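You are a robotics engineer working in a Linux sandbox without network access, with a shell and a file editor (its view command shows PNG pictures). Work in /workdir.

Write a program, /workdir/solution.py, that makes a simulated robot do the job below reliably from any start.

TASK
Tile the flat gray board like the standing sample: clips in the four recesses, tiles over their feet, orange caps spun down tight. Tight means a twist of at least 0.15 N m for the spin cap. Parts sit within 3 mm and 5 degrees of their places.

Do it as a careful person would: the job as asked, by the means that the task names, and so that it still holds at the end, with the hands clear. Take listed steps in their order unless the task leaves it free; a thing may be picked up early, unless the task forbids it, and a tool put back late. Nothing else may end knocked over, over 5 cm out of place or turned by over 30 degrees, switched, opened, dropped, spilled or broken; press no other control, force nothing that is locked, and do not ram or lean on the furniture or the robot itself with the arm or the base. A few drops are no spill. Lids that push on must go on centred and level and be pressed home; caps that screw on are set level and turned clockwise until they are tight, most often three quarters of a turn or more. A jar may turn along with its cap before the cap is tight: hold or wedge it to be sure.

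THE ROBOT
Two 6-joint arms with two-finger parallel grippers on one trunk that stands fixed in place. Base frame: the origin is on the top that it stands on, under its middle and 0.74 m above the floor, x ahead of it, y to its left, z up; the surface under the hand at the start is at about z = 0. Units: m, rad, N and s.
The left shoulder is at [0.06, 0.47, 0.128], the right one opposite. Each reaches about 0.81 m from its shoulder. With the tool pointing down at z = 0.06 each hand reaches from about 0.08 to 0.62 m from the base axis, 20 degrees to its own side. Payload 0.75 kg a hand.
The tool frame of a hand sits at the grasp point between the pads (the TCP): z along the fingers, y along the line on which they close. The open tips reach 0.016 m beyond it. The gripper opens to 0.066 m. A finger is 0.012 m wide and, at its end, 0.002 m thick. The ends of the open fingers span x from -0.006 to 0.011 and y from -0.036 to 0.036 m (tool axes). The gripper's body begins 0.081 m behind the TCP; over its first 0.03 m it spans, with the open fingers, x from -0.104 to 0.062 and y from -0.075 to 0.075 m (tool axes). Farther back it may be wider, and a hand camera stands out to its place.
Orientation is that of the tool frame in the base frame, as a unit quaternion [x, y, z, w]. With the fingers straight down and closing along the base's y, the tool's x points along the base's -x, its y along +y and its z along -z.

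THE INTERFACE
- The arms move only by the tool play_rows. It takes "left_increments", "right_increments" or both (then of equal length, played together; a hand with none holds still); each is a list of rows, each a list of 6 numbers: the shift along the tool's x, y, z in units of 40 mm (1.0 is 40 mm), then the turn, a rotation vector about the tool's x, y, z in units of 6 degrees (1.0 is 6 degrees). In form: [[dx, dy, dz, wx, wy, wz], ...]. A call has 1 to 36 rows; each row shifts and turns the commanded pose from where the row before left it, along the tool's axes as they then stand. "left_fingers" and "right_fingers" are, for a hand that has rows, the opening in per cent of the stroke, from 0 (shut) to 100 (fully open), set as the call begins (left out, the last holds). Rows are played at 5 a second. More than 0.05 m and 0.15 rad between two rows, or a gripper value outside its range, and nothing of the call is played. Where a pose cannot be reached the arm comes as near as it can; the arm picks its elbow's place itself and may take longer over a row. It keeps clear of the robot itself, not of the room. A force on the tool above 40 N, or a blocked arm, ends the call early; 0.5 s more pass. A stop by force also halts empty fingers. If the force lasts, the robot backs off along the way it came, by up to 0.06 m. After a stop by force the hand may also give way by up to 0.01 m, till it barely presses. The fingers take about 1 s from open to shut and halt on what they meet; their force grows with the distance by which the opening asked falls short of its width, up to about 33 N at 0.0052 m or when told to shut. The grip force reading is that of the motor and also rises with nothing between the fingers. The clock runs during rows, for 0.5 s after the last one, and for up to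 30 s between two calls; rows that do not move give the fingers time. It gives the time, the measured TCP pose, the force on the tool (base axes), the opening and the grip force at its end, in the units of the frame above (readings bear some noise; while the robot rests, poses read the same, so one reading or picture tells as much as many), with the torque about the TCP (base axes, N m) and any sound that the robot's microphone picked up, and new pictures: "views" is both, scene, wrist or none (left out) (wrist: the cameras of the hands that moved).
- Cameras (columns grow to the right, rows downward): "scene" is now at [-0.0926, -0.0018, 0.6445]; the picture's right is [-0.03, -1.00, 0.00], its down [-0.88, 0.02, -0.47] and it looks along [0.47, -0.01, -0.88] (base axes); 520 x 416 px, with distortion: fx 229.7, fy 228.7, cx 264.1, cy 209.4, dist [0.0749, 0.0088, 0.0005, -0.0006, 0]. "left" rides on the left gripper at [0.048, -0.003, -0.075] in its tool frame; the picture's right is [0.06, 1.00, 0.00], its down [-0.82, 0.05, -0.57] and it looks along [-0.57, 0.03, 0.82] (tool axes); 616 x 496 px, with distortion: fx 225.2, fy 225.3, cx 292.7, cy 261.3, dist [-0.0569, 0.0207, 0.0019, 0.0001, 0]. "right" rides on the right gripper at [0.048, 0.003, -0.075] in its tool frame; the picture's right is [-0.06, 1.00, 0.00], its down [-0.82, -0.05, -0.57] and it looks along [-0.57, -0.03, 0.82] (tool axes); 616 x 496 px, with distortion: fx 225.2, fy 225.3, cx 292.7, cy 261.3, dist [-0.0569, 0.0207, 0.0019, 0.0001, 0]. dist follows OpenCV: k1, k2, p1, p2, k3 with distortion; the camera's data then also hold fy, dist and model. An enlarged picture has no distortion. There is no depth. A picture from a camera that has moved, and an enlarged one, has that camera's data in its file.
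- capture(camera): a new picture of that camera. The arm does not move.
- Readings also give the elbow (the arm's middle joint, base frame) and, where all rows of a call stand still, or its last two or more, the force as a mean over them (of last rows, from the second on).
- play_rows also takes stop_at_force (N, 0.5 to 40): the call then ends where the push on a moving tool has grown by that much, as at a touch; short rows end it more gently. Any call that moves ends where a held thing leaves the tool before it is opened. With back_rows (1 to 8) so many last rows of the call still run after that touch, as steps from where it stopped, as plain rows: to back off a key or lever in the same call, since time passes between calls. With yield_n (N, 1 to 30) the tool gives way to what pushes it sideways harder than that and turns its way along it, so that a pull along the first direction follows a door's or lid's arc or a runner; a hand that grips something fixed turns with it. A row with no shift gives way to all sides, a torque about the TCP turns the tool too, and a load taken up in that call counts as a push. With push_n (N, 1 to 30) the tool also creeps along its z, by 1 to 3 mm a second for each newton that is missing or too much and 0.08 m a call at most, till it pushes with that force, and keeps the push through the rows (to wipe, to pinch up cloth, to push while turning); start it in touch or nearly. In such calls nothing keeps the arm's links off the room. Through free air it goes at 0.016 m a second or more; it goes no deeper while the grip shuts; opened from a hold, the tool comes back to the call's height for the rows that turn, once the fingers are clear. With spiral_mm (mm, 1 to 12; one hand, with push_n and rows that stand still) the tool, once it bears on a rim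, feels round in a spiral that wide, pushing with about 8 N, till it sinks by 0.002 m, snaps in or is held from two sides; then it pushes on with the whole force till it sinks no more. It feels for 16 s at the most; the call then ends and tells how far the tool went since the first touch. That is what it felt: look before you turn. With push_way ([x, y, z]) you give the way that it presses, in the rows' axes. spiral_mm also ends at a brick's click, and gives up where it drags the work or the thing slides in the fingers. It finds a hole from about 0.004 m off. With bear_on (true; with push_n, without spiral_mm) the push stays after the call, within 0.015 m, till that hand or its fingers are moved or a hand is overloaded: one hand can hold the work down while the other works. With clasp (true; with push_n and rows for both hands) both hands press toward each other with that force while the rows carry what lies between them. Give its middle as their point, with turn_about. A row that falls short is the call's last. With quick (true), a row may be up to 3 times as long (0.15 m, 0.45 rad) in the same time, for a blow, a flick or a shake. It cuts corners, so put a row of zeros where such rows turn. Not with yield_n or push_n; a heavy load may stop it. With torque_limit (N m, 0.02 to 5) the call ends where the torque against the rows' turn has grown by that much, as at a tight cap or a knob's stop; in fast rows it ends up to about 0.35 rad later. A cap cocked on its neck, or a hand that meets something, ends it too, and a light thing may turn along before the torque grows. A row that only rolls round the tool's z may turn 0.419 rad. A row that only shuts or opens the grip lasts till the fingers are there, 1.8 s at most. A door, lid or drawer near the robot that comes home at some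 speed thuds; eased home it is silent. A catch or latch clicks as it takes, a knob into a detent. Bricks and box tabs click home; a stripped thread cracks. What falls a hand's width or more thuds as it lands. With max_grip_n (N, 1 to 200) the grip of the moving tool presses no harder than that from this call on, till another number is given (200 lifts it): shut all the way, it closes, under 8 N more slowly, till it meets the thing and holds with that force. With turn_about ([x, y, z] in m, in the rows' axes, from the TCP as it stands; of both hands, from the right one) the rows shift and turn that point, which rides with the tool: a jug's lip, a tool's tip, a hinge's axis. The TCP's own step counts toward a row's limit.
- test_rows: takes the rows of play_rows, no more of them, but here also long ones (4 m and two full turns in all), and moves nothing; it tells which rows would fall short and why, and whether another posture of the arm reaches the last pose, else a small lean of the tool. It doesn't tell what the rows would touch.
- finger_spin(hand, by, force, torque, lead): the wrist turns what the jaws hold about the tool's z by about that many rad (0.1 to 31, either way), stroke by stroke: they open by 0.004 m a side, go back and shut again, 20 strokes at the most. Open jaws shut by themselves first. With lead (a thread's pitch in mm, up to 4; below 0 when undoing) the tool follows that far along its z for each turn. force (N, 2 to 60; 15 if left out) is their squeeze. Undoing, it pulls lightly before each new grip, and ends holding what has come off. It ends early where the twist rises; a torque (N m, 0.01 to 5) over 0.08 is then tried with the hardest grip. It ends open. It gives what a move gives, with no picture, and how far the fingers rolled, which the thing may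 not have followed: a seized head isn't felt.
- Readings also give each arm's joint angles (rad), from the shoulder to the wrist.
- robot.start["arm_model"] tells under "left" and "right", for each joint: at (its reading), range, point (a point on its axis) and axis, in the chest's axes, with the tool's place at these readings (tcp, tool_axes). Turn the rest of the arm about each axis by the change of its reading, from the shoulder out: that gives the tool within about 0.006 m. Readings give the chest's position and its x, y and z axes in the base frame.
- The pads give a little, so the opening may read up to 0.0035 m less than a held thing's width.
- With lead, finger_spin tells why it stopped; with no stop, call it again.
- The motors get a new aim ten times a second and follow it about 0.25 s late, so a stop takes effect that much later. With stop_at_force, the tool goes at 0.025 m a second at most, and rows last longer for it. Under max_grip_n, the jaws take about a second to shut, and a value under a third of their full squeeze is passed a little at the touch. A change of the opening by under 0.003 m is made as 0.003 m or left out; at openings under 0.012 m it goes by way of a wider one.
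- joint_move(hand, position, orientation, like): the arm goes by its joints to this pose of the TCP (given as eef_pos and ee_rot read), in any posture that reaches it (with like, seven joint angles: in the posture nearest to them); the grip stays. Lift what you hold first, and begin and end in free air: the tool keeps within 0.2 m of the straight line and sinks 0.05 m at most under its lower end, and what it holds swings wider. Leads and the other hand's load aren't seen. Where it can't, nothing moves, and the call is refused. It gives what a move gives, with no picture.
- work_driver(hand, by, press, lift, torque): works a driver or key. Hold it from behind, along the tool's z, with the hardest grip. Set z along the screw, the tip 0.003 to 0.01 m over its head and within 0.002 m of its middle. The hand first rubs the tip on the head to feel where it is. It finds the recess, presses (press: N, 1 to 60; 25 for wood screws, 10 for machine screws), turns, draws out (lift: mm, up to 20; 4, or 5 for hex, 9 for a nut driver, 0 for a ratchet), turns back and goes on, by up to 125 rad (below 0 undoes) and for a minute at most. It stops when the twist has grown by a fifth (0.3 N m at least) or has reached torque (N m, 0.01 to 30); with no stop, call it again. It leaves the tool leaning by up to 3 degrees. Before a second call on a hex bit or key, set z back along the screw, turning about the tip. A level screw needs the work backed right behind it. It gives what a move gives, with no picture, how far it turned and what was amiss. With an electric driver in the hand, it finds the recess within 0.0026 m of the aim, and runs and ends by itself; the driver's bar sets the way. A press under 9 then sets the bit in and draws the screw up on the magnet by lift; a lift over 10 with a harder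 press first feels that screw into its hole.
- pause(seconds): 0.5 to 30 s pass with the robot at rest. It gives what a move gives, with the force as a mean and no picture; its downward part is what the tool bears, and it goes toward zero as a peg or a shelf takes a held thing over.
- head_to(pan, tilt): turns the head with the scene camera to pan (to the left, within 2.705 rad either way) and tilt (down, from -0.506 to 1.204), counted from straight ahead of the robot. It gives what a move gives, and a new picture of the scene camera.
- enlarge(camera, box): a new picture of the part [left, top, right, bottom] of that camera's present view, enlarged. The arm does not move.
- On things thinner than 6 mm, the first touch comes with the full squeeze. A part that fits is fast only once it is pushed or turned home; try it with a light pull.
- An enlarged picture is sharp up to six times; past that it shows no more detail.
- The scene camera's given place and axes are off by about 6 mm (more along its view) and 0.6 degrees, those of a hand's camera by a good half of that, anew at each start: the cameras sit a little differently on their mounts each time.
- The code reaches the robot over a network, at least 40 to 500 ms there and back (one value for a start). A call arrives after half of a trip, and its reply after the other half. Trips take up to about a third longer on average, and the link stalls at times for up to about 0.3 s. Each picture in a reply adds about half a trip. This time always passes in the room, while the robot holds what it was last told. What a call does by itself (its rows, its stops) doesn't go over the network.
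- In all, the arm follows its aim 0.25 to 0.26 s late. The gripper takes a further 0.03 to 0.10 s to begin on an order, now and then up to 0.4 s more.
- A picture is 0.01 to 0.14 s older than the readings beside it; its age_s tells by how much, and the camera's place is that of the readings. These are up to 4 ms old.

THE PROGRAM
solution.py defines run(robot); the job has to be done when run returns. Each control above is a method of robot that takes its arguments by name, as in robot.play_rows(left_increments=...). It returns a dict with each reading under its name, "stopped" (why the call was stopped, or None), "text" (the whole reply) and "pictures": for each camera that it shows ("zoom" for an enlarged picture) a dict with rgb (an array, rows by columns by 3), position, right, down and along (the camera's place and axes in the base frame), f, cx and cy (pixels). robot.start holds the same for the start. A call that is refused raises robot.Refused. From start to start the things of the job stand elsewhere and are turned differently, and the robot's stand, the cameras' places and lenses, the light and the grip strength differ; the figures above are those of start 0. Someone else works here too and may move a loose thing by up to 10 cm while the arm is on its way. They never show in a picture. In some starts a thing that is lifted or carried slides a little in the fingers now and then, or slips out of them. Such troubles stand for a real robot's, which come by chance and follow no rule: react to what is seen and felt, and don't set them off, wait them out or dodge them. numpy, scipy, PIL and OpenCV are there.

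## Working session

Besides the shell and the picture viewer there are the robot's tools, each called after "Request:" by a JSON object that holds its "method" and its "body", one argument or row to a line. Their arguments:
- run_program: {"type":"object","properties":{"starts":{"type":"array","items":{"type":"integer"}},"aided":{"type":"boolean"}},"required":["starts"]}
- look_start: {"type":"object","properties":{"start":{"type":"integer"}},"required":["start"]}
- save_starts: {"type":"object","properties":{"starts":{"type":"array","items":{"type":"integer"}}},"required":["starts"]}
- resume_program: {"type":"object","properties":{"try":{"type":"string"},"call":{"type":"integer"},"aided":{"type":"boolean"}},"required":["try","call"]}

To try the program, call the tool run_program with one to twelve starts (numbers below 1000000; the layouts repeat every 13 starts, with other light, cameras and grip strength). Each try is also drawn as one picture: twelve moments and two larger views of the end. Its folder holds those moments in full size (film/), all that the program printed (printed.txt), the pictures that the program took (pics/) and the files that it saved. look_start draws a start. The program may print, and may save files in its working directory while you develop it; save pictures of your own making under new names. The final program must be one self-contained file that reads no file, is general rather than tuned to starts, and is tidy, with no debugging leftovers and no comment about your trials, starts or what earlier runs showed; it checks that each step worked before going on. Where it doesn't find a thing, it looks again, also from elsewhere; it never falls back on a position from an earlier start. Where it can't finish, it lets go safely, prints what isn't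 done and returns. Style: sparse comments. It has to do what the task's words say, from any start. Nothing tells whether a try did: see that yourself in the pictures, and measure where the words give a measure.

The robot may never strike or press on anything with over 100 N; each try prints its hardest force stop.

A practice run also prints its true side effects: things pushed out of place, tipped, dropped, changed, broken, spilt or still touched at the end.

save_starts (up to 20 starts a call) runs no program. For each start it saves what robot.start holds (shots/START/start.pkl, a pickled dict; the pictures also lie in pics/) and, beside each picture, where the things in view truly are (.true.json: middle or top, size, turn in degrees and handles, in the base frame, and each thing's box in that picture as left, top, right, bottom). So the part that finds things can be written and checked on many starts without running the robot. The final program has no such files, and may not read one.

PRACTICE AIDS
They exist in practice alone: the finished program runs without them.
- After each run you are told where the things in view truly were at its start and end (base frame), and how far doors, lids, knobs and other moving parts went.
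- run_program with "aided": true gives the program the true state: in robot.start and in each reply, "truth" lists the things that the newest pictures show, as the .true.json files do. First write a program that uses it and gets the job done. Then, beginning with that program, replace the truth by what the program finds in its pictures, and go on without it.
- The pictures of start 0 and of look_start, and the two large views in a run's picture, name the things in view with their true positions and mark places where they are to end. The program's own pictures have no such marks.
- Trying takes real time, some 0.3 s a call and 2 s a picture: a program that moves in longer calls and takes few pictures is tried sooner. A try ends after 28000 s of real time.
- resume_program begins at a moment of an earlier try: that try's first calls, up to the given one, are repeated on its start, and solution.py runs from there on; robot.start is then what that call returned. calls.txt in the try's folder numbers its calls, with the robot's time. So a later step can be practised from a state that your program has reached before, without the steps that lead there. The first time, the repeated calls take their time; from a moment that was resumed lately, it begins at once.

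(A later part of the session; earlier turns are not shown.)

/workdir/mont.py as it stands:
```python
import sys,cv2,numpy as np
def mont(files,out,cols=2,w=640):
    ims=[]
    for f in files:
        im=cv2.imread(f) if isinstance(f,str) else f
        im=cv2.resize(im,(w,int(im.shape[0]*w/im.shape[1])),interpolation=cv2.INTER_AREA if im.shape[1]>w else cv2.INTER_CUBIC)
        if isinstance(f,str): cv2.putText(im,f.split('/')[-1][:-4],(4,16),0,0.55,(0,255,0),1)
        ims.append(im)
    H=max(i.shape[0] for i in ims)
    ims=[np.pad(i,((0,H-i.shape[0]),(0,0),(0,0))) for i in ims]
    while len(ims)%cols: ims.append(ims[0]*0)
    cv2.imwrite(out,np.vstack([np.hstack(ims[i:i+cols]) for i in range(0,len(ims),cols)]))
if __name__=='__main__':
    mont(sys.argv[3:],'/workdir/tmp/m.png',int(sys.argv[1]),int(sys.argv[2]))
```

Request:
{"method": "run_program", "body": {
  "starts": [166,167,168,169,170,171,172,173],
  "aided": true
}}

```text
start 166: the program ran to its end; ended at 467 s after 270 calls; force stops 0; side effects: none; picture: runs/049_start166/film.png
truly, at the start (base frame, m): red half tile middle [0.254, -0.539, 0.005], turned 152.0 degrees; yellow half tile middle [0.156, -0.249, 0.005], turned -42.0 degrees; white long tile middle [0.151, 0.18, 0.005], turned -179.0 degrees; white long tile middle [0.511, 0.231, 0.005], turned -176.0 degrees; leveling clip middle [0.465, -0.056, 0.022], turned -141.0 degrees; leveling clip middle [0.52, -0.422, 0.022], turned -23.0 degrees; leveling clip middle [0.378, -0.509, 0.022], turned 113.0 degrees; leveling clip middle [0.372, -0.44, 0.022], turned 164.0 degrees; spin cap middle [0.443, -0.347, 0.013], turned 0.0 degrees; spin cap middle [0.513, -0.619, 0.013], turned 49.0 degrees; spin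 cap middle [0.416, -0.263, 0.013], turned -141.0 degrees; spin cap middle [0.522, -0.327, 0.013], turned 174.0 degrees; grey long tile middle [0.325, 0.21, 0.005], turned -90.0 degrees; green half tile middle [0.255, -0.415, 0.005], turned 0.0 degrees
truly, at the end (base frame, m): red half tile middle [0.254, -0.539, 0.005], turned 152.0 degrees; yellow half tile middle [0.156, -0.249, 0.005], turned -42.0 degrees; white long tile middle [0.151, 0.18, 0.005], turned -179.0 degrees; white long tile middle [0.511, 0.231, 0.005], turned -176.0 degrees; leveling clip middle [0.351, -0.171, 0.035], turned -90.0 degrees; leveling clip middle [0.424, -0.257, 0.033], turned 14.0 degrees; leveling clip middle [0.35, -0.031, 0.035], turned -90.0 degrees; leveling clip middle [0.288, -0.031, 0.035], turned -90.0 degrees; spin cap middle [0.443, -0.347, 0.013], turned 0.0 degrees; spin cap middle [0.513, -0.619, 0.013], turned 49.0 degrees; spin cap middle [0.415, -0.265, 0.013], turned -141.0 degrees; spin cap middle [0.522, -0.327, 0.013], turned 174.0 degrees; green half tile middle [0.255, -0.415, 0.005], turned 0.0 degrees; grey long tile middle [0.325, 0.21, 0.005], turned -90.0 degrees
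chaos clip
Setback: dropped on purpose.
chaos clip
Setback: dropped on purpose.
Setback: a clip part is no longer in its place.
Setback: no hand can get at a clip part.
Setback: no hand can get at a clip part.
Setback: no hand can get at a clip part.
Setback: no hand can get at a clip part.
Setback: no hand can get at a clip part.
Setback: no hand can get at a clip part.
Stopped, since no hand can get at a clip part.
Not done: the clip part at (-31, -70) mm from the middle of the board.
Not done: the red part at (0, 61) mm from the middle of the board.
Not done: the yellow part at (0, -61) mm from the middle of the board.
Not done: the white part at (62, 0) mm from the middle of the board.
Not done: the white part at (-62, 0) mm from the middle of the board.
Not done: the cap part at (31, 70) mm from the middle of the board.
Not done: the cap part at (-31, -70) mm from the middle of the board.
Not done: the cap part at (31, -70) mm from the middle of the board.
Not done: the cap part at (-31, 70) mm from the middle of the board.

start 167: the program ran to its end; ended at 1622 s after 952 calls; force stops 0; side effects: none; picture: runs/049_start167/film.png
truly, at the start (base frame, m): red half tile middle [0.174, -0.62, 0.005], turned 171.0 degrees; yellow half tile middle [0.326, -0.278, 0.005], turned 3.0 degrees; white long tile middle [0.13, 0.2, 0.005], turned -32.0 degrees; white long tile middle [0.465, 0.224, 0.005], turned -106.0 degrees; leveling clip middle [0.54, -0.452, 0.022], turned -129.0 degrees; leveling clip middle [0.408, -0.593, 0.022], turned 37.0 degrees; leveling clip middle [0.078, -0.308, 0.022], turned 114.0 degrees; leveling clip middle [0.055, -0.244, 0.022], turned 77.0 degrees; spin cap middle [0.461, -0.208, 0.013], turned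 175.0 degrees; spin cap middle [0.432, -0.508, 0.013], turned 49.0 degrees; spin cap middle [0.499, -0.339, 0.013], turned 138.0 degrees; spin cap middle [0.361, -0.522, 0.013], turned 147.0 degrees; green half tile middle [0.255, -0.415, 0.005], turned 0.0 degrees; grey long tile middle [0.325, 0.21, 0.005], turned -90.0 degrees
truly, at the end (base frame, m): red half tile middle [0.319, -0.04, 0.021], turned 88.0 degrees; yellow half tile middle [0.319, -0.161, 0.021], turned -91.0 degrees; white long tile middle [0.257, -0.099, 0.021], turned -90.0 degrees; white long tile middle [0.381, -0.1, 0.021], turned -90.0 degrees; leveling clip middle [0.289, -0.03, 0.035], turned -93.0 degrees; leveling clip middle [0.289, -0.171, 0.035], turned -91.0 degrees; leveling clip middle [0.35, -0.17, 0.035], turned 88.0 degrees; leveling clip middle [0.351, -0.03, 0.035], turned 87.0 degrees; spin cap middle [0.289, -0.03, 0.039], turned 34.0 degrees; spin cap middle [0.289, -0.171, 0.039], turned 95.0 degrees; spin cap middle [0.35, -0.17, 0.039], turned -168.0 degrees; spin cap middle [0.351, -0.03, 0.039], turned -159.0 degrees; green half tile middle [0.255, -0.415, 0.005], turned 0.0 degrees; grey long tile middle [0.325, 0.21, 0.005], turned -90.0 degrees
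chaos clip
Setback: dropped on purpose.
chaos clip
Setback: dropped on purpose.
chaos red
Setback: dropped on purpose.
chaos white
Setback: dropped on purpose.
chaos white
Setback: dropped on purpose.
The caps bore twists of 0.31, 0.31, 0.29, 0.37 N m.

start 168: the program ran to its end; ended at 1578 s after 1006 calls; force stops 0; side effects: none; picture: runs/049_start168/film.png
truly, at the start (base frame, m): red half tile middle [0.274, -0.429, 0.005], turned -179.0 degrees; yellow half tile middle [0.234, -0.219, 0.005], turned -7.0 degrees; white long tile middle [0.086, 0.243, 0.005], turned 119.0 degrees; white long tile middle [0.534, 0.35, 0.005], turned 158.0 degrees; leveling clip middle [0.18, -0.068, 0.022], turned -139.0 degrees; leveling clip middle [0.397, -0.179, 0.022], turned 136.0 degrees; leveling clip middle [0.346, -0.243, 0.022], turned 3.0 degrees; leveling clip middle [0.561, -0.264, 0.022], turned 160.0 degrees; spin cap middle [0.401, -0.412, 0.013], turned 122.0 degrees; spin cap middle [0.46, -0.118, 0.013], turned -19.0 degrees; spin cap middle [0.474, -0.178, 0.013], turned 99.0 degrees; spin cap middle [0.556, -0.358, 0.013], turned -110.0 degrees; green half tile middle [0.255, -0.315, 0.005], turned 0.0 degrees; grey long tile middle [0.325, 0.31, 0.005], turned -90.0 degrees
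truly, at the end (base frame, m): red half tile middle [0.32, 0.061, 0.021], turned 90.0 degrees; yellow half tile middle [0.32, -0.061, 0.021], turned -91.0 degrees; white long tile middle [0.259, 0.001, 0.021], turned 90.0 degrees; white long tile middle [0.382, -0.001, 0.021], turned -91.0 degrees; leveling clip middle [0.289, -0.069, 0.035], turned -91.0 degrees; leveling clip middle [0.289, 0.069, 0.035], turned 90.0 degrees; leveling clip middle [0.351, -0.07, 0.035], turned -93.0 degrees; spin cap middle [0.35, 0.07, 0.039], turned 15.0 degrees; spin cap middle [0.351, -0.07, 0.039], turned -155.0 degrees; spin cap middle [0.289, -0.069, 0.039], turned 25.0 degrees; spin cap middle [0.424, -0.117, 0.034], turned 138.0 degrees; green half tile middle [0.255, -0.315, 0.005], turned 0.0 degrees; grey long tile middle [0.325, 0.31, 0.005], turned -90.0 degrees
chaos red
Setback: dropped on purpose.
chaos red
Setback: dropped on purpose.
chaos yellow
Setback: dropped on purpose.
chaos yellow
Setback: dropped on purpose.
chaos white
Setback: dropped on purpose.
chaos white
Setback: dropped on purpose.
chaos cap
Setback: dropped on purpose.
chaos cap
Setback: dropped on purpose.
Setback: a cap part is no longer in its place.
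Setback: no hand can get at a cap part.
Setback: no hand can get at a cap part.
Setback: no hand can get at a cap part.
Setback: no hand can get at a cap part.
Setback: no hand can get at a cap part.
Setback: no hand can get at a cap part.
The caps bore twists of 0.29, 0.32, 0.29 N m.
Stopped, since no hand can get at a cap part.
Not done: the cap part at (-31, 70) mm from the middle of the board.

start 169: the program ran to its end; ended at 1989 s after 1094 calls; force stops 0; side effects: none; picture: runs/049_start169/film.png
truly, at the start (base frame, m): red half tile middle [0.305, -0.379, 0.005], turned 169.0 degrees; yellow half tile middle [0.165, -0.045, 0.005], turned -63.0 degrees; white long tile middle [0.081, 0.187, 0.005], turned 62.0 degrees; white long tile middle [0.49, 0.388, 0.005], turned 90.0 degrees; leveling clip middle [0.465, -0.205, 0.022], turned -134.0 degrees; leveling clip middle [0.479, -0.043, 0.022], turned 137.0 degrees; leveling clip middle [0.486, -0.263, 0.022], turned 108.0 degrees; leveling clip middle [0.416, -0.099, 0.022], turned -52.0 degrees; spin cap middle [0.363, -0.253, 0.013], turned 38.0 degrees; spin cap middle [0.479, 0.1, 0.013], turned -147.0 degrees; spin cap middle [0.493, -0.143, 0.013], turned 138.0 degrees; spin cap middle [0.51, -0.335, 0.013], turned -76.0 degrees; green half tile middle [0.255, -0.215, 0.005], turned 0.0 degrees; grey long tile middle [0.325, 0.41, 0.005], turned -90.0 degrees
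truly, at the end (base frame, m): 
chaos clip
Setback: dropped on purpose.
chaos clip
Setback: dropped on purpose.
chaos red
Setback: dropped on purpose.
Setback: a red part is no longer in its place.
chaos red
Setback: dropped on purpose.
chaos yellow
Setback: dropped on purpose.
chaos yellow
Setback: dropped on purpose.
chaos cap
Setback: dropped on purpose.
chaos cap
Setback: dropped on purpose.
Setback: a cap part got away from the fingers.
Setback: a cap part got away from the fingers.
Setback: a cap part got away from the fingers.
Setback: a cap part got away from the fingers.
Setback: a cap part is no longer in its place.
Setback: a cap part got away from the fingers.
Setback: a cap part got away from the fingers.
The caps bore twists of 0.29, 0.31, 0.29 N m.
Stopped, since a cap part got away from the fingers.
Not done: the cap part at (-31, 70) mm from the middle of the board.

start 170: the program ran to its end; ended at 1527 s after 835 calls; force stops 0; side effects: none; picture: runs/049_start170/film.png
truly, at the start (base frame, m): red half tile middle [0.376, -0.382, 0.005], turned -105.0 degrees; yellow half tile middle [0.202, -0.225, 0.005], turned 10.0 degrees; white long tile middle [0.114, 0.221, 0.005], turned -115.0 degrees; white long tile middle [0.521, 0.301, 0.005], turned -118.0 degrees; leveling clip middle [0.373, -0.153, 0.022], turned -91.0 degrees; leveling clip middle [0.463, -0.083, 0.022], turned 103.0 degrees; leveling clip middle [0.317, -0.199, 0.022], turned 124.0 degrees; leveling clip middle [0.41, -0.199, 0.022], turned 118.0 degrees; spin cap middle [0.563, -0.229, 0.013], turned -165.0 degrees; spin cap middle [0.183, -0.034, 0.013], turned -14.0 degrees; spin cap middle [0.42, -0.262, 0.013], turned 47.0 degrees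; spin cap middle [0.456, -0.481, 0.013], turned 101.0 degrees; green half tile middle [0.255, -0.315, 0.005], turned 0.0 degrees; grey long tile middle [0.325, 0.31, 0.005], turned -90.0 degrees
truly, at the end (base frame, m): red half tile middle [0.32, 0.061, 0.021], turned 90.0 degrees; yellow half tile middle [0.319, -0.06, 0.021], turned 91.0 degrees; white long tile middle [0.381, 0.0, 0.021], turned -91.0 degrees; white long tile middle [0.258, 0.0, 0.021], turned 90.0 degrees; leveling clip middle [0.289, 0.069, 0.035], turned 90.0 degrees; leveling clip middle [0.289, -0.071, 0.035], turned -90.0 degrees; leveling clip middle [0.35, 0.07, 0.035], turned -92.0 degrees; leveling clip middle [0.35, -0.069, 0.035], turned 90.0 degrees; spin cap middle [0.563, -0.229, 0.013], turned -165.0 degrees; spin cap middle [0.35, 0.07, 0.039], turned -20.0 degrees; spin cap middle [0.304, -0.107, 0.039], turned 162.0 degrees; spin cap middle [0.456, -0.481, 0.013], turned 101.0 degrees; green half tile middle [0.255, -0.315, 0.005], turned 0.0 degrees; grey long tile middle [0.325, 0.31, 0.005], turned -90.0 degrees
chaos red
Setback: dropped on purpose.
chaos red
Setback: dropped on purpose.
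chaos white
Setback: dropped on purpose.
chaos white
Setback: dropped on purpose.
Setback: a white part is no longer in its place.
chaos cap
Setback: dropped on purpose.
chaos cap
Setback: dropped on purpose.
Setback: a cap part got away from the fingers.
Setback: a cap part got away from the fingers.
Setback: a cap part got away from the fingers.
Setback: a cap part got away from the fingers.
Setback: a cap part got away from the fingers.
Setback: a cap part got away from the fingers.
The caps bore twists of 0.34 N m.
Stopped, since a cap part got away from the fingers.
Not done: the cap part at (-31, -70) mm from the middle of the board.
Not done: the cap part at (31, -70) mm from the middle of the board.
Not done: the cap part at (-31, 70) mm from the middle of the board.

start 171: the program ran to its end; ended at 1532 s after 1022 calls; force stops 0; side effects: none; picture: runs/049_start171/film.png
truly, at the start (base frame, m): red half tile middle [0.195, -0.383, 0.005], turned 105.0 degrees; yellow half tile middle [0.247, -0.134, 0.005], turned 1.0 degrees; white long tile middle [0.079, 0.264, 0.005], turned -5.0 degrees; white long tile middle [0.485, 0.396, 0.005], turned -84.0 degrees; leveling clip middle [0.183, 0.132, 0.022], turned -47.0 degrees; leveling clip middle [0.351, -0.07, 0.022], turned 120.0 degrees; leveling clip middle [0.352, -0.124, 0.022], turned 101.0 degrees; leveling clip middle [0.641, -0.268, 0.022], turned -7.0 degrees; spin cap middle [0.453, 0.045, 0.013], turned 152.0 degrees; spin cap middle [0.111, -0.111, 0.013], turned 0.0 degrees; spin cap middle [0.593, -0.133, 0.013], turned 104.0 degrees; spin cap middle [0.476, -0.276, 0.013], turned -14.0 degrees; green half tile middle [0.255, -0.215, 0.005], turned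 0.0 degrees; grey long tile middle [0.325, 0.41, 0.005], turned -90.0 degrees
truly, at the end (base frame, m): red half tile middle [0.32, 0.16, 0.021], turned -92.0 degrees; yellow half tile middle [0.32, 0.039, 0.021], turned 89.0 degrees; white long tile middle [0.258, 0.099, 0.021], turned -90.0 degrees; white long tile middle [0.382, 0.1, 0.021], turned -90.0 degrees; leveling clip middle [0.351, 0.17, 0.035], turned -93.0 degrees; leveling clip middle [0.289, 0.17, 0.035], turned 87.0 degrees; leveling clip middle [0.35, 0.031, 0.035], turned 89.0 degrees; leveling clip middle [0.289, 0.031, 0.035], turned 89.0 degrees; spin cap middle [0.35, 0.031, 0.039], turned -46.0 degrees; spin cap middle [0.351, 0.17, 0.039], turned 14.0 degrees; spin cap middle [0.289, 0.17, 0.039], turned 38.0 degrees; spin cap middle [0.289, 0.031, 0.039], turned -32.0 degrees; grey long tile middle [0.325, 0.41, 0.005], turned -90.0 degrees; green half tile middle [0.255, -0.215, 0.005], turned 0.0 degrees
chaos clip
Setback: dropped on purpose.
chaos clip
Setback: dropped on purpose.
chaos red
Setback: dropped on purpose.
chaos red
Setback: dropped on purpose.
chaos white
Setback: dropped on purpose.
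chaos white
Setback: dropped on purpose.
chaos cap
Setback: dropped on purpose.
The caps bore twists of 0.30, 0.29, 0.31, 0.31 N m.

start 172: the program ran to its end; ended at 1986 s after 1216 calls; force stops 0; side effects: none; picture: runs/049_start172/film.png
truly, at the start (base frame, m): red half tile middle [0.458, -0.479, 0.005], turned 93.0 degrees; yellow half tile middle [0.299, -0.293, 0.005], turned -18.0 degrees; white long tile middle [0.168, 0.152, 0.005], turned 91.0 degrees; white long tile middle [0.494, 0.208, 0.005], turned -114.0 degrees; leveling clip middle [0.179, -0.266, 0.022], turned 40.0 degrees; leveling clip middle [0.074, -0.293, 0.022], turned -167.0 degrees; leveling clip middle [0.329, -0.489, 0.022], turned -118.0 degrees; leveling clip middle [0.426, -0.57, 0.022], turned -86.0 degrees; spin cap middle [0.476, 0.005, 0.013], turned -16.0 degrees; spin cap middle [0.468, -0.29, 0.013], turned -28.0 degrees; spin cap middle [0.467, -0.172, 0.013], turned -179.0 degrees; spin cap middle [0.298, -0.62, 0.013], turned -140.0 degrees; green half tile middle [0.255, -0.415, 0.005], turned 0.0 degrees; grey long tile middle [0.325, 0.21, 0.005], turned -90.0 degrees
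truly, at the end (base frame, m): red half tile middle [0.319, -0.043, 0.021], turned -91.0 degrees; yellow half tile middle [0.32, -0.161, 0.021], turned 89.0 degrees; white long tile middle [0.382, -0.1, 0.021], turned 90.0 degrees; white long tile middle [0.258, -0.1, 0.021], turned -90.0 degrees; leveling clip middle [0.35, -0.171, 0.035], turned 89.0 degrees; leveling clip middle [0.351, -0.029, 0.035], turned -90.0 degrees; leveling clip middle [0.289, -0.029, 0.035], turned 89.0 degrees; spin cap middle [0.289, -0.029, 0.039], turned -50.0 degrees; spin cap middle [0.288, -0.171, 0.039], turned 116.0 degrees; spin cap middle [0.35, -0.171, 0.039], turned 49.0 degrees; spin cap middle [0.351, -0.029, 0.039], turned -57.0 degrees; green half tile middle [0.255, -0.415, 0.005], turned 0.0 degrees; grey long tile middle [0.325, 0.21, 0.005], turned -90.0 degrees
chaos clip
Setback: dropped on purpose.
chaos clip
Setback: dropped on purpose.
Setback: a clip part is no longer in its place.
chaos red
Setback: dropped on purpose.
chaos white
Setback: dropped on purpose.
Setback: a white part got away from the fingers.
Setback: a cap went tight too early.
Setback: a red part has shifted.
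Setback: a cap went tight too early.
Setback: a white part has shifted.
Setback: a red part has shifted.
Setback: a cap went tight too early.
Setback: a white part has shifted.
Setback: a red part has shifted.
Setback: a white tile has crept out under its caps.
chaos cap
Setback: dropped on purpose.
chaos cap
Setback: dropped on purpose.
Setback: a red part has shifted.
Setback: a red part has shifted.
The caps bore twists of 0.29, 0.30, 0.30, 0.30 N m.
Seems out of place: the red part at (0, 61) mm from the middle of the board.

start 173: the program ran to its end; ended at 1765 s after 1079 calls; force stops 0; side effects: none; picture: runs/049_start173/film.png
truly, at the start (base frame, m): red half tile middle [0.31, -0.385, 0.005], turned 55.0 degrees; yellow half tile middle [0.151, -0.086, 0.005], turned 20.0 degrees; white long tile middle [0.09, 0.239, 0.005], turned -39.0 degrees; white long tile middle [0.464, 0.471, 0.005], turned -93.0 degrees; leveling clip middle [0.37, -0.067, 0.022], turned -113.0 degrees; leveling clip middle [0.155, -0.186, 0.022], turned 56.0 degrees; leveling clip middle [0.276, -0.076, 0.022], turned -41.0 degrees; leveling clip middle [0.091, -0.325, 0.022], turned 124.0 degrees; spin cap middle [0.525, -0.337, 0.013], turned -38.0 degrees; spin cap middle [0.386, -0.267, 0.013], turned -156.0 degrees; spin cap middle [0.466, -0.02, 0.013], turned -52.0 degrees; spin cap middle [0.568, -0.176, 0.013], turned 45.0 degrees; green half tile middle [0.255, -0.215, 0.005], turned 0.0 degrees; grey long tile middle [0.325, 0.41, 0.005], turned -90.0 degrees
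truly, at the end (base frame, m): red half tile middle [0.32, 0.161, 0.021], turned 89.0 degrees; yellow half tile middle [0.32, 0.04, 0.021], turned 89.0 degrees; white long tile middle [0.258, 0.1, 0.021], turned -90.0 degrees; white long tile middle [0.382, 0.1, 0.021], turned 89.0 degrees; leveling clip middle [0.29, 0.17, 0.035], turned 86.0 degrees; leveling clip middle [0.35, 0.029, 0.035], turned 88.0 degrees; leveling clip middle [0.35, 0.17, 0.035], turned -91.0 degrees; leveling clip middle [0.289, 0.03, 0.035], turned -93.0 degrees; spin cap middle [0.35, 0.029, 0.039], turned -168.0 degrees; spin cap middle [0.289, 0.03, 0.039], turned -76.0 degrees; spin cap middle [0.29, 0.17, 0.039], turned 65.0 degrees; spin cap middle [0.35, 0.17, 0.039], turned 110.0 degrees; grey long tile middle [0.325, 0.41, 0.005], turned -90.0 degrees; green half tile middle [0.255, -0.215, 0.005], turned 0.0 degrees
chaos clip
Setback: dropped on purpose.
chaos clip
Setback: dropped on purpose.
chaos yellow
Setback: dropped on purpose.
chaos yellow
Setback: dropped on purpose.
chaos white
Setback: dropped on purpose.
chaos white
Setback: dropped on purpose.
chaos cap
Setback: dropped on purpose.
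chaos cap
Setback: dropped on purpose.
The caps bore twists of 0.30, 0.29, 0.31, 0.31 N m.
```

```bash
cd /workdir; for s in 166 168; do echo "== $s"; grep -vE "inspect|CHECKPOINT|creep" runs/049_start$s/log.txt | awk '/CHAOS/{n=NR} {a[NR]=$0} END{for(i=n;i<=NR&&i<n+22;i++)print a[i]}' | cut -c1-190; grep CHECKPOINT runs/049_start$s/log.txt | tail -16 | head -6 | cut -d' ' -f2 | tr '\n' ' '; done
```

```text
== 166
 CHAOS clip [ 53.42 -66.51 114.98]
 TROUBLE dropped on purpose
 trace clip [ 111.99 -151.67]
#17 fallen clip [ 103.78 -145.09   28.44] tilt 32 share 0.43 n 91 colour 0.80 agree 0.71
#18 fallen clip [ 103.78 -145.09   28.44] tilt 32 share 0.43 n 91 colour 0.80 agree 0.71
#19 fallen clip [ 103.78 -145.09   28.44] tilt 32 share 0.43 n 91 colour 0.80 agree 0.71
 trace clip [ 116.99 -184.17]
#20 fallen clip [ 103.12 -141.67   24.33] tilt 120 share 0.61 n 128 colour 0.90 agree 0.64
#21 fallen clip [ 103.12 -141.67   24.33] tilt 120 share 0.61 n 128 colour 0.90 agree 0.64
#22 fallen clip [ 103.12 -141.67   24.33] tilt 120 share 0.61 n 128 colour 0.90 agree 0.64
 STEP 0 seat_clip clip 0.031 0.07
 fetch clip [  59.24 -411.     -0.  ] right direct [31.3 70.  13.6] lean 0 y 0 cost 0.1
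#23 sight clip False [-0.83  3.51 -0.91 -0.24 -0.08 -0.36] share 1.00 n 73 colour 0.99 seen 1.00
#24 sight clip False [-0.26 -0.61  0.41 -0.37 -0.25  0.14] share 0.81 n 64 colour 0.98 seen 1.00
    grasp r c158 t 288.6 [  57.37 -408.3    21.41] [ 0.51  0.3  -0.09 -0.15 -0.94  0.15] F [2.4 0.3 0.4] w 40.1 
#25 sight clip True [-0.11  0.51 -0.    0.75 -0.01  0.03] share 1.00 n 46 colour 0.98 seen 0.74
#26 sight clip True [ 0.11  0.38  0.45  0.63 -0.07 -0.12] share 1.00 n 46 colour 0.99 seen 0.75
    aligned r c168 t 304.0 [31.13 69.93 19.41] [-0.17 -0.07 -0.69 -0.5   0.46 -0.06] F [-0.4  0.5  1. ] w 1.3 
    sunk r c169 t 305.0 [30.73 69.05 13.72] [-0.57 -0.95  0.12 -0.33  0.31 -0.02] F [1.6 2.7 6.7] w 1.3 
#27 sight clip False [ 0.77  1.04  0.08 -0.69 -0.03 -0.14] share 1.00 n 55 colour 0.97 seen 1.00
    TRUTH clip [30. 69. 35.] yaw 0 tilt 0 [0.013, 0.056] {}  est [30.53 68.96 13.68] -0.1
 STEP 0 seat_clip clip -0.031 0.07
173 192 213 245 247 264 == 168
 CHAOS cap [-14.88 -45.42  99.56]
 TROUBLE dropped on purpose
 trace cap [-10.79 -43.18]
#152 fallen cap [-14.94 -43.03  25.73] tilt 1 share 0.86 n 156 colour 0.89 agree 0.70
#153 fallen cap [-14.94 -43.03  25.73] tilt 1 share 0.86 n 156 colour 0.89 agree 0.70
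#154 fallen cap [-14.94 -43.03  25.73] tilt 1 share 0.86 n 156 colour 0.89 agree 0.70
    TRUTH cap [-15. -43.  39.] yaw -52 tilt 0 [0.026, 0.052] {}  est [-14.94 -43.03  25.73] -18.1
 STEP 3 cap_clip cap -0.031 -0.07
 clear cap [-14.94 -43.03  25.73] tilt 0 right tool tilt 0
#155 sight cap False [ 0.48  0.    1.55  0.89  0.09 -5.02] share 0.95 n 57 colour 0.87 seen 1.00
#156 sight cap False [-0.1   0.47  0.59  0.29 -0.22 -0.06] share 0.97 n 59 colour 0.87 seen 1.00
    grasp r c789 t 1235.3 [-15.14 -44.77  38.02] [ 0.54  0.89  0.2  -0.16 -0.21 -0.  ] F [-0.6 -0.3  2.1] w 50.5 
#157 sight cap True [-0.06 -0.08 -0.67  0.23  0.21  0.  ] share 0.98 n 52 colour 0.82 seen 0.85
 aside cap [ -20. -200.    0.] tilt 0
#158 sight cap True [ 0.15  0.09 -0.19 -0.03 -0.33 -0.  ] share 1.00 n 53 colour 0.86 seen 0.86
    sunk r c798 t 1245.3 [ -21.29 -201.3     0.84] [-1.29 -1.3   0.84  0.43 -0.23  0.14] F [-1.3 -0.9  8.1] w 25.7 
 STEP 3 cap_clip cap -0.031 -0.07
 fetch cap [ -21.29 -201.3     0.  ] right direct [-31.41 -71.07  38.  ] lean 0 y -3 cost 0.0
#160 sight cap False [-0.29 -0.36  1.35  0.8  -0.08  0.  ] share 1.00 n 61 colour 0.87 seen 1.00
#161 sight cap False [0.19 0.36 0.18 0.32 0.04 0.01] share 1.00 n 60 colour 0.87 seen 1.00
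    grasp r c808 t 1262.2 [ -23.18 -204.36   12.76] [-0.22 -0.34  1.28  0.73 -0.44 -0.09] F [ 1.5  0.7 -0.9] w 49.6 
#162 sight cap True [ 0.25  0.28 -0.74  0.22 -0.07 -0.  ] share 1.00 n 52 colour 0.85 seen 0.86
800 901 983 987 989 1004 
```

```bash
cd /workdir && for s in 169 170; do echo "== $s"; grep -vE "inspect|creep" runs/049_start$s/log.txt | awk '/CHAOS/{n=NR} {a[NR]=$0} END{for(i=n;i<=NR&&i<n+30;i++)print a[i]}' | cut -c1-170; done
```

```text
== 169
 CHAOS cap [ 38.34  23.42 105.76]
 TROUBLE dropped on purpose
CHECKPOINT 624 1069.2 cpu 90
CHECKPOINT 626 1071.9 cpu 90
 trace cap [ 16.71 -28.22]
#131 fallen cap [ 12.84 -28.8   24.8 ] tilt 1 share 0.76 n 137 colour 0.90 agree 0.66
#132 fallen cap [ 12.84 -28.8   24.8 ] tilt 1 share 0.76 n 137 colour 0.90 agree 0.66
#133 fallen cap [ 12.84 -28.8   24.8 ] tilt 1 share 0.76 n 137 colour 0.90 agree 0.66
 STEP 3 cap_clip cap 0.031 0.07
 clear cap [ 12.84 -28.8   24.8 ] tilt 0 left tool tilt 0
#134 sight cap False [ 0.08  0.71  1.18  0.13 -0.76 -7.03] share 0.98 n 60 colour 0.83 seen 1.00
#135 sight cap False [-0.29 -0.05  1.57  0.11 -0.19  0.01] share 0.98 n 59 colour 0.78 seen 1.00
    grasp l c647 t 1103.6 [ 12.35 -24.93  37.01] [ 0.81  0.57 -0.49 -0.42 -0.19  0.04] F [ 1.5 -2.4  0.2] w 49.5 
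#136 sight cap True [-0.17 -0.   -0.7  -0.05 -0.42  0.  ] share 0.98 n 50 colour 0.70 seen 0.87
 aside cap [-180.  -20.    0.] tilt 0
#137 sight cap True [ 0.01  0.02 -0.    0.01 -0.01  0.  ] share 1.00 n 51 colour 0.61 seen 0.87
    sunk l c658 t 1118.2 [-180.11  -19.81   -0.06] [-0.11  0.19 -0.06 -0.62 -0.09  0.33] F [ 0.7 -1.6  3.4] w 27.3 
CHECKPOINT 660 1121.5 cpu 94
 STEP 3 cap_clip cap 0.031 0.07
 fetch cap [-180.11  -19.81    0.  ] left direct [30.22 71.24 38.  ] lean 0 y 0 cost 0.0
#140 sight cap False [-0.4  -0.05  0.29  0.29 -0.87  0.48] share 1.00 n 61 colour 0.72 seen 1.00
#141 sight cap False [ 0.29  0.2   0.68  0.14 -0.2   0.02] share 0.97 n 59 colour 0.62 seen 1.00
    grasp l c667 t 1140.0 [-181.23  -17.03   12.4 ] [-1.15 -0.53  1.48 -0.09  0.17 -0.1 ] F [0.  0.  1.8] w 50.4 
#142 sight cap True [-0.02 -0.03 -1.1  -0.15  0.05  0.  ] share 1.00 n 51 colour 0.66 seen 0.87
#143 sight cap True [ 0.01  0.02  0.01  0.06 -0.07  0.  ] share 0.90 n 46 colour 0.61 seen 0.87
#144 stem [-0.37 -0.51  0.03 -0.   -0.    1.43] 0.7954545454545454 35
    aligned l c675 t 1150.5 [30.04 70.25 63.79] [ 0.19 -0.48  2.79  0.08 -0.   -0.44] F [ 3.4 -3.9 -0.6] w 27.0 
    sunk l c678 t 1153.8 [29.37 70.37 49.23] [-0.47 -0.37  0.23 -0.62 -0.1   0.21] F [ 1.9 -1.9  0.6] w 27.0 
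    aligned l c678 t 1153.8 [29.37 70.37 49.23] [-0.47 -0.37  3.23 -0.62 -0.1   0.21] F [ 1.9 -1.9  0.6] w 27.0 
    sunk l c680 t 1155.9 [30.59 70.61 43.14] [ 0.74 -0.13  0.14 -0.25 -0.32 -0.01] F [ 2.2 -0.1  1. ] w 27.0 
== 170
 CHAOS cap [-14.01 -44.81  99.63]
 TROUBLE dropped on purpose
CHECKPOINT 678 1250.6 cpu 75
CHECKPOINT 680 1253.9 cpu 75
 trace cap [ 12.64 -98.1 ]
#139 fallen cap [ -6.92 -93.67  52.36] tilt 175 share 0.76 n 136 colour 0.91 agree 0.73
#140 fallen cap [ -6.92 -93.67  52.36] tilt 175 share 0.76 n 136 colour 0.91 agree 0.73
#141 fallen cap [ -6.92 -93.67  52.36] tilt 175 share 0.76 n 136 colour 0.91 agree 0.73
    TRUTH cap [ -7. -95.  39.] yaw 57 tilt 180 [0.026, 0.052] {}  est [ -6.92 -93.67  52.36] -43.7
 STEP 3 cap_clip cap -0.031 -0.07
 clear cap [ -6.92 -93.67  52.36] tilt 175 right tool tilt 35
#142 sight cap False [ 2.14  2.13 -1.68  0.15 -0.85  5.83] share 0.54 n 38 colour 0.91 seen 1.00
#143 sight cap False [-1.   -1.29  0.8  -0.39 -1.16  2.05] share 0.51 n 37 colour 0.91 seen 1.00
    grasp r c701 t 1287.6 [ -5.98 -92.35  31.94] [ 0.23 -0.21  1.17  0.26 -0.31 -0.04] F [0.5 0.1 1.8] w 49.8 
 TROUBLE a cap part got away from the fingers
CHECKPOINT 702 1289.2 cpu 77
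CHECKPOINT 704 1292.8 cpu 77
 trace cap [ 15.14 -98.1 ]
#144 fallen cap [ -6.39 -93.65  52.57] tilt 177 share 0.78 n 138 colour 0.91 agree 0.76
#145 fallen cap [ -6.39 -93.65  52.57] tilt 177 share 0.78 n 138 colour 0.91 agree 0.76
#146 fallen cap [ -6.39 -93.65  52.57] tilt 177 share 0.78 n 138 colour 0.91 agree 0.76
    TRUTH cap [ -6. -94.  39.] yaw 57 tilt 180 [0.026, 0.052] {}  est [ -6.39 -93.65  52.57] -20.8
 STEP 3 cap_clip cap -0.031 -0.07
 clear cap [ -6.39 -93.65  52.57] tilt 177 left tool tilt 35
#147 sight cap False [-0.65 -1.3   0.54  0.99  1.5  -1.96] share 0.74 n 50 colour 0.74 seen 1.00
#148 sight cap False [-0.85  0.    0.21  0.55  0.21 -1.24] share 0.74 n 52 colour 0.71 seen 1.00
    grasp l c732 t 1340.2 [ -2.62 -95.12  30.21] [ 1.54 -0.19  1.1   0.78 -0.81  0.13] F [-1.3  0.6  6.5] w 50.5 
 TROUBLE a cap part got away from the fingers
CHECKPOINT 733 1341.9 cpu 80
CHECKPOINT 735 1345.8 cpu 80
```

```bash
cd /workdir && for s in 166 168 169; do echo "== $s"; grep -vE "inspect|creep|aligned|sunk|TRUTH clip" runs/049_start$s/log.txt | awk '/no hand can|got away/{if(!n)n=NR} {a[NR]=$0} END{for(i=n-16;i<=n+1;i++)print a[i]}' | cut -c1-150 | awk '{k=$0; sub(/^#[0-9]+ /,"",k); if(k!=p)print; p=k}'; done
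```

```text
== 166
#39 fallen clip [ 102.81 -142.17   24.46] tilt 121 share 0.52 n 116 colour 0.88 agree 0.62
 trace clip [ 126.99 -209.17]
#41 fallen clip [  96.17 -137.11   53.2 ] tilt 111 share 0.51 n 84 colour 0.84 agree 0.67
 clear clip [  96.17 -137.11   53.2 ] tilt 111 right tool tilt 35
#44 sight clip False [ 6.6   1.88  2.6  -0.58  2.23 -0.64] share 0.42 n 42 colour 0.87 seen 1.00
 TROUBLE a clip part is no longer in its place
CHECKPOINT 245 436.8 cpu 33
CHECKPOINT 247 440.0 cpu 33
 trace clip [ 111.99 -151.67]
#45 fallen clip [ 103.27 -139.16   21.93] tilt 55 share 0.54 n 125 colour 0.90 agree 0.81
 STEP 0 seat_clip clip -0.031 -0.07
 TROUBLE no hand can get at a clip part
CHECKPOINT 264 463.7 cpu 35
== 168
    TRUTH cap [ 31. -70.  39.] yaw -65 tilt 0 [0.026, 0.052] {}  est [ 30.78 -70.87  27.22] 60.0
     ALL r(0,61)0 y(0,-61)-1 w(-61,1)0 w(62,-1)-1 c(30,70)-1 c(-31,-69)-1 c(-31,69)0 c(31,-70)-3
CHECKPOINT 983 1546.4 cpu 103
 STEP 3 cap_clip cap -0.031 0.07
 clear cap [  83.84 -748.77   61.19] tilt 76 right tool tilt 35
#188 sight cap False [ 2.01 -2.48 -4.08 -0.36  3.08  0.87] share 0.50 n 31 colour 0.59 seen 1.00
#189 sight cap False [ 1.38 -0.75 -4.43 -0.51  1.41  0.3 ] share 0.37 n 22 colour 0.40 seen 1.00
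 TROUBLE a cap part is no longer in its place
CHECKPOINT 987 1551.6 cpu 103
CHECKPOINT 989 1554.1 cpu 103
 trace cap [ 116.71 -118.18]
#190 fallen cap [ 105.31 -128.64   39.79] tilt 119 share 0.78 n 156 colour 0.99 agree 0.83
    TRUTH cap [ 104. -117.   34.] yaw 48 tilt 118 [0.007, 0.061] {}  est [ 105.31 -128.64   39.79] -2.6
 STEP 3 cap_clip cap -0.031 0.07
 TROUBLE no hand can get at a cap part
CHECKPOINT 1004 1570.5 cpu 106
== 169
          2.3977221657269046 [0.07, -0.02, 0.03]
#178 sight cap False [-0.04 -0.54 -1.82 -1.15  0.01 -0.  ] share 0.97 n 59 colour 0.87 seen 1.00
#179 sight cap False [ 0.94  0.06 -0.56 -0.89 -0.11  0.  ] share 1.00 n 61 colour 0.87 seen 1.00
#180 sight cap False [-0.54  0.22  0.72 -0.8   0.02  0.  ] share 1.00 n 61 colour 0.86 seen 1.00
    ready l c908 t 1609.9 [ 31.25 -69.79  41.61] [-0.13  0.47  0.5  -0.38 -0.47 -0.13] F [ 1.9 -2.3  1.5] w 39.6 
    !! c910 play_rows stopped in row 13 (left hand): the torque grew by the amount asked; the commanded pose is now the measured one []
    turned l c910 t 1615.0 [ 30.76 -69.46  40.51]  F [-1.1  1.5 -1. ] w 25.5 stopped in row 13 (left hand): the torque grew by the amount asked; the c
          -0.6926912816076927 [-0.08, -0.12, -0.17]
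         twist [0.0, -0.17, 0.23, 0.24, 0.23, 0.28, 0.31, 0.24, 0.29, 0.35]
#181 sight cap False [ 1.28 -1.43 -0.88  0.27  0.95 -0.  ] share 1.00 n 60 colour 0.86 seen 1.00
CHECKPOINT 926 1636.4 cpu 105
 STEP 3 cap_clip cap -0.031 0.07
 clear cap [163.93 -42.95  28.6 ] tilt 172 left tool tilt 28
#182 sight cap False [-1.26  0.72 -1.23  1.84 -1.1  -5.79] share 0.48 n 30 colour 0.88 seen 1.00
#183 sight cap False [ 0.42  0.31  1.41  0.9  -1.15 -1.94] share 0.61 n 42 colour 0.69 seen 1.00
    grasp l c932 t 1647.8 [166.45 -43.91   6.49] [ 0.54 -0.18  1.23 -0.23 -0.21  0.02] F [ 2.2 -1.5 -0.7] w 50.4 
 TROUBLE a cap part got away from the fingers
CHECKPOINT 933 1649.4 cpu 105
```

```bash
cd /workdir && python3 mont.py 3 500 runs/049_start166/v04[567].jpg runs/049_start168/v19[012].jpg; grep -n "fallen cap" runs/049_start168/log.txt | head -8 | cut -c1-140; grep -E "fallen cap|TRUTH cap.*tilt 1[0-9][0-9]|TROUBLE" runs/049_start169/log.txt | tail -30 | cut -c1-140 | awk '{k=$0; sub(/^#[0-9]+ /,"",k); if(k!=p)print; p=k}'
```

```text
440:#145 fallen cap [  83.84 -748.77   61.19] tilt 76 share 0.57 n 52 colour 0.81 agree 0.11
441:#146 fallen cap [  83.84 -748.77   61.19] tilt 76 share 0.57 n 52 colour 0.81 agree 0.11
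442:#147 fallen cap [  83.84 -748.77   61.19] tilt 76 share 0.57 n 52 colour 0.81 agree 0.11
463:#152 fallen cap [-14.94 -43.03  25.73] tilt 1 share 0.86 n 156 colour 0.89 agree 0.70
464:#153 fallen cap [-14.94 -43.03  25.73] tilt 1 share 0.86 n 156 colour 0.89 agree 0.70
465:#154 fallen cap [-14.94 -43.03  25.73] tilt 1 share 0.86 n 156 colour 0.89 agree 0.70
606:#190 fallen cap [ 105.31 -128.64   39.79] tilt 119 share 0.78 n 156 colour 0.99 agree 0.83
607:#191 fallen cap [ 105.31 -128.64   39.79] tilt 119 share 0.78 n 156 colour 0.99 agree 0.83
#184 fallen cap [164.48 -44.53  27.17] tilt 179 share 0.63 n 113 colour 0.90 agree 0.52
    TRUTH cap [164. -46.  13.] yaw -22 tilt 180 [0.0, 0.026] {}  est [164.48 -44.53  27.17] -17.2
 TROUBLE a cap part got away from the fingers
#190 fallen cap [164.95 -44.78  27.32] tilt 177 share 0.67 n 120 colour 0.91 agree 0.49
    TRUTH cap [164. -46.  13.] yaw -21 tilt 180 [0.0, 0.026] {}  est [164.95 -44.78  27.32] -16.1
 TROUBLE a cap part got away from the fingers
#196 fallen cap [164.83 -45.16  26.87] tilt 178 share 0.60 n 106 colour 0.90 agree 0.49
 TROUBLE a cap part got away from the fingers
#202 fallen cap [164.34 -46.59  27.33] tilt 179 share 0.47 n 83 colour 0.87 agree 0.53
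#205 fallen cap [-243.36 -838.12   42.36] tilt 12 share 0.63 n 72 colour 0.72 agree 0.07
 TROUBLE a cap part is no longer in its place
#210 fallen cap [165.3  -46.41  27.16] tilt 178 share 0.66 n 117 colour 0.90 agree 0.50
 TROUBLE a cap part got away from the fingers
#216 fallen cap [165.47 -46.23  29.05] tilt 172 share 0.58 n 105 colour 0.89 agree 0.43
    TRUTH cap [165. -48.  13.] yaw -21 tilt 180 [0.0, 0.026] {}  est [165.47 -46.23  29.05] -66.9
 TROUBLE a cap part got away from the fingers
```

View /workdir/tmp/m.png

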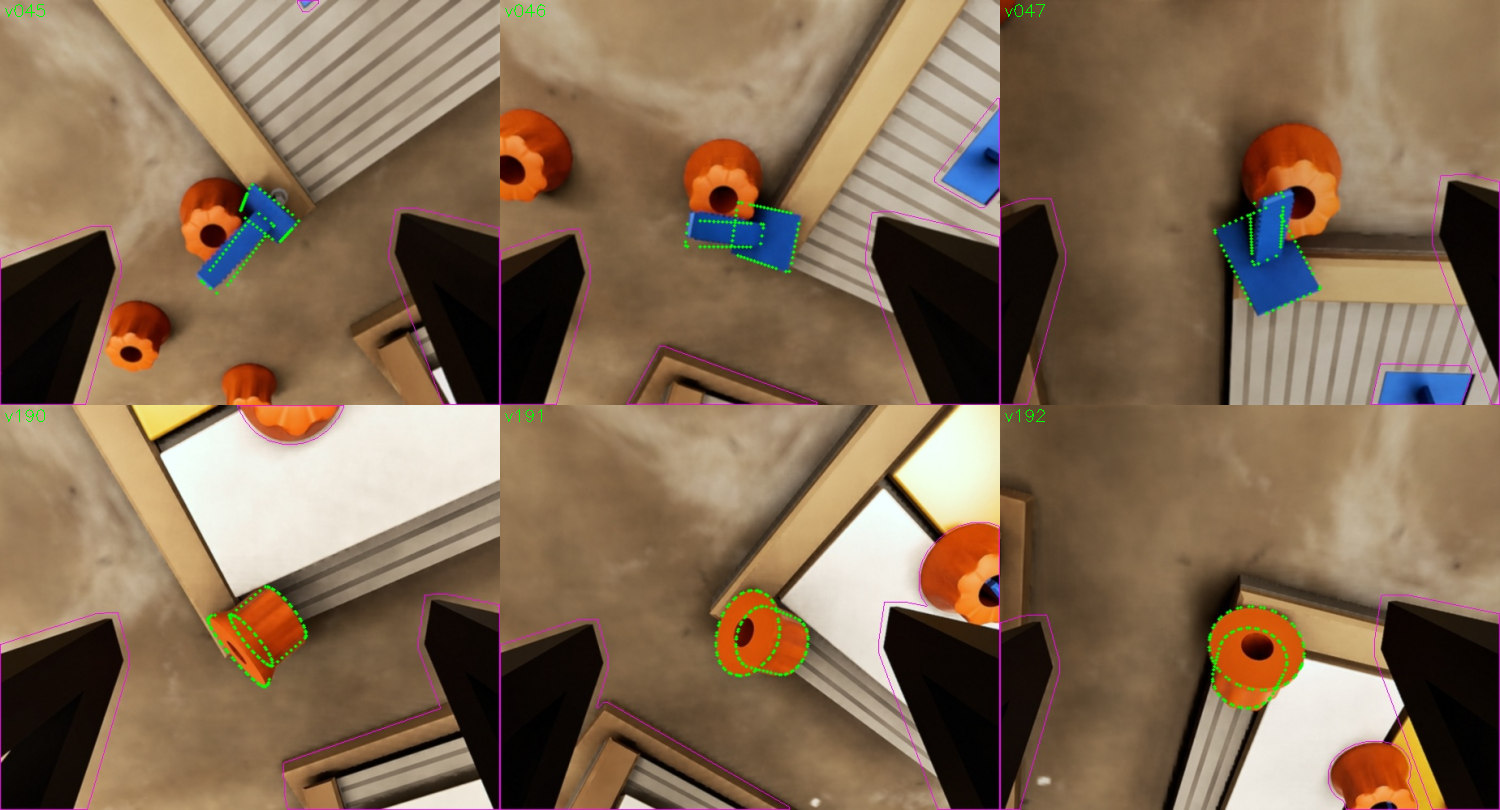

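```bash
cd /workdir && grep -vE "aligned|sunk|pushed|beside|ready|turned|^ +[-0-9.]+ \[|sight|lengthwise|TRUTH cap|CHECKPOINT" runs/049_start172/log.txt | awk '/CHAOS white/{f=1} f' | cut -c1-150 | awk '{k=$0; sub(/^#[0-9]+ /,"",k); if(k!=p)print; p=k}' | head -75
```

```text
 CHAOS white [-31.78  19.83  99.6 ]
 TROUBLE dropped on purpose
 trace white [13.82 69.87]
#74 fallen white [ 5.9  69.79 40.14] tilt 31 share 0.99 n 399 colour 0.94 agree 0.52
    TRUTH white [ 3. 71. 45.] yaw -13 tilt 32 [0.025, 0.065] {}  est [ 5.9  69.79 40.14] -12.8
 STEP 2 lay_long white -0.062 0
 clear white [ 5.9  69.79 40.14] tilt 31 right tool tilt 31
    grasp r c402 t 622.7 [ 5.94 77.49 44.21] [-0.54  0.18  0.49 -0.32 -0.13  0.15] F [-0.3  1.7  3.6] w 65.9 
 TROUBLE a white part got away from the fingers
 trace white [11.32 72.37]
#79 fallen white [ 0.31 72.76 25.71] tilt 0 share 0.95 n 367 colour 0.97 agree 0.58
    TRUTH white [ 1. 73. 31.] yaw -11 tilt 0 [0.026, 0.036] {}  est [ 0.31 72.76 25.71] -11.2
 STEP 2 lay_long white -0.062 0
 clear white [ 0.31 72.76 25.71] tilt 0 right tool tilt 7
    grasp r c430 t 665.6 [ 4.51 89.21 28.37] [ 0.14  0.88 -1.37  0.49 -0.53 -0.26] F [1.8 5.1 6.8] w 65.5 
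 aside white [-200.  100.    0.] tilt 0
#86 inspect white [60.28  0.45] yaw 0.1 share 0.27 n 48
#87 inspect white [62.25  1.67] yaw 0.1 share 0.44 n 57
 inspect white [64.22 -0.44] yaw -2.5 share 0.88 n 151
 inspect yellow [ -1.45 -61.27] yaw -0.1 share 0.92 n 89
#88 inspect red [-1.06 59.95] yaw -4.1 share 0.79 n 77
 inspect clip [-31.81 -70.7 ] yaw -0.1 share 0.94 n 33
 inspect clip [31.38 69.31] yaw -0.1 share 0.80 n 12
 inspect clip [-31.72  70.93] yaw 0.2 share 1.00 n 35
 inspect clip [ 29.45 -68.99] yaw 0.1 share 1.00 n 14
 STEP 2 lay_long white -0.062 0
 fetch white [-199.85   99.85    0.  ] right direct [-73.68   0.    16.  ] lean 0 y 0 cost 1.6
    grasp r c453 t 706.3 [-199.28   98.91    3.33] [ 0.66  0.08  0.71 -0.13  0.13  0.23] F [-0.8  0.3  0.9] w 65.9 
    TRUTH white [-74.  -1.  31.] yaw 0 tilt 1 [0.023, 0.039] {}  est [-73.54  -0.35  25.85] 0.1
    TRUTH white [-73.   1.  21.] yaw 0 tilt 0 [0.016, 0.026] {}  est [-73.26   1.01  16.  ] 0.1
    grasp r c476 t 729.0 [-73.9    1.13  17.89] [-0.64  0.12 -0.61  0.03 -0.21  0.07] F [0.4 2.  1. ] w 65.9 
    TRUTH white [-74.   0.  21.] yaw 0 tilt 0 [0.016, 0.026] {}  est [-74.57  -0.04  16.  ] 0.3
 creep [-74.55  -0.05] yaw 0.1 share 1.00 n 100
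 creep [-61.62   0.14] yaw -0.1 share 1.00 n 100
#99 inspect white [60.31  0.44] yaw 0.1 share 0.27 n 48
#100 inspect white [62.33  2.18] yaw 0.1 share 0.43 n 56
 inspect white [64.06 -0.42] yaw -2.5 share 0.88 n 149
 inspect white [-62.17   0.26] yaw -0.2 share 1.00 n 180
 inspect yellow [ -1.47 -61.29] yaw -0.1 share 0.94 n 91
#101 inspect red [-0.62 59.97] yaw -3.1 share 0.80 n 78
 inspect clip [-31.5  -70.61] yaw -0.4 share 0.90 n 9
 inspect clip [31.37 69.3 ] yaw -0.1 share 0.87 n 13
 inspect clip [-31.32  71.  ] yaw 0.2 share 1.00 n 9
 inspect clip [ 29.47 -69.  ] yaw 0.1 share 1.00 n 14
 STEP 3 cap_clip cap 0.031 0.07
 fetch cap [ -21.72 -519.68    0.  ] right direct [31.34 68.89 38.  ] lean 0 y 2 cost 0.0
    grasp r c512 t 790.2 [ -26.03 -518.55   11.41] [-1.1  -0.22 -0.39  0.15  0.54 -0.18] F [-1.5  1.   0.4] w 49.9 
#106 stem [ 0.55 -0.3  -0.01 -0.    0.    0.73] 0.6363636363636364 28
    TRUTH clip [32. 69. 35.] yaw 0 tilt 0 [0.013, 0.056] {}  est [31.9  68.6  12.99] 0.5
    !! c582 play_rows stopped in row 13 (right hand): the torque grew by the amount asked; the commanded pose is now the measured one []
         twist [0.0, -0.1, 0.06, 0.34, 0.27, 0.25, 0.22, 0.17, 0.12, 0.2, 0.14, 0.16, 0.15, 0.11, 0.15, 0.12, 0.17, 0.13, 0.19, 0.21, 0.12, 0.16, 0.16
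     ALL r(-2,62)-2 y(-1,-62)0 w(63,0)-2 w(-62,0)0 c(30,-69)0 c(-31,-71)0 c(32,69)-52 c(-32,71)0
     ALL r(-2,59)-2 y(-1,-62)0 w(63,1)-1 w(-62,0)0 c(30,-69)0 c(-31,-71)0 c(32,70)-12 c(-32,71)0
 TROUBLE a cap went tight too early
 inspect white [63.9   1.05] yaw -2.0 share 0.91 n 158
 inspect white [-62.5    0.27] yaw -0.0 share 1.00 n 180
 inspect yellow [ -1.47 -61.42] yaw -0.1 share 1.00 n 97
#117 inspect red [ 0.16 59.25] yaw -1.8 share 0.48 n 46
 inspect red [-1.86 58.82] yaw -1.8 share 0.80 n 78
#118 inspect red [-2.17 58.06] yaw -1.8 share 0.62 n 56
 inspect red [-1.85 57.9 ] yaw -2.3 share 0.83 n 72
 DISPLACED red
 inspect clip [-31.5  -70.61] yaw -0.4 share 0.90 n 9
 inspect clip [-31.91  70.82] yaw 0.3 share 1.00 n 9
 inspect clip [ 29.46 -69.  ] yaw 0.1 share 1.00 n 14
 STEP 3 cap_clip cap 0.031 0.07
    !! c658 play_rows stopped in row 35 (right hand): the torque grew by the amount asked; the commanded pose is now the measured one []
         twist [0.0, -0.17, 0.08, 0.25, 0.27, 0.3, 0.33]
     ALL r(1,62)0 y(-1,-62)0 w(64,0)-2 w(-62,0)0 c(30,-69)0 c(-31,-71)0 c(34,72)-45 c(-32,71)0
     ALL r(-1,57)0 y(-1,-62)0 w(67,0)2 w(-62,0)0 c(30,-69)0 c(-31,-71)0 c(32,69)37 c(-32,71)0
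 TROUBLE a cap went tight too early
#125 inspect white [60.14  0.59] yaw -2.0 share 0.25 n 44
#126 inspect white [62.69  1.99] yaw 0.0 share 0.38 n 47
#127 inspect white [62.75 -0.21] yaw -3.5 share 0.19 n 31
#128 inspect white [61.67 -0.15] yaw -0.1 share 0.33 n 55
```

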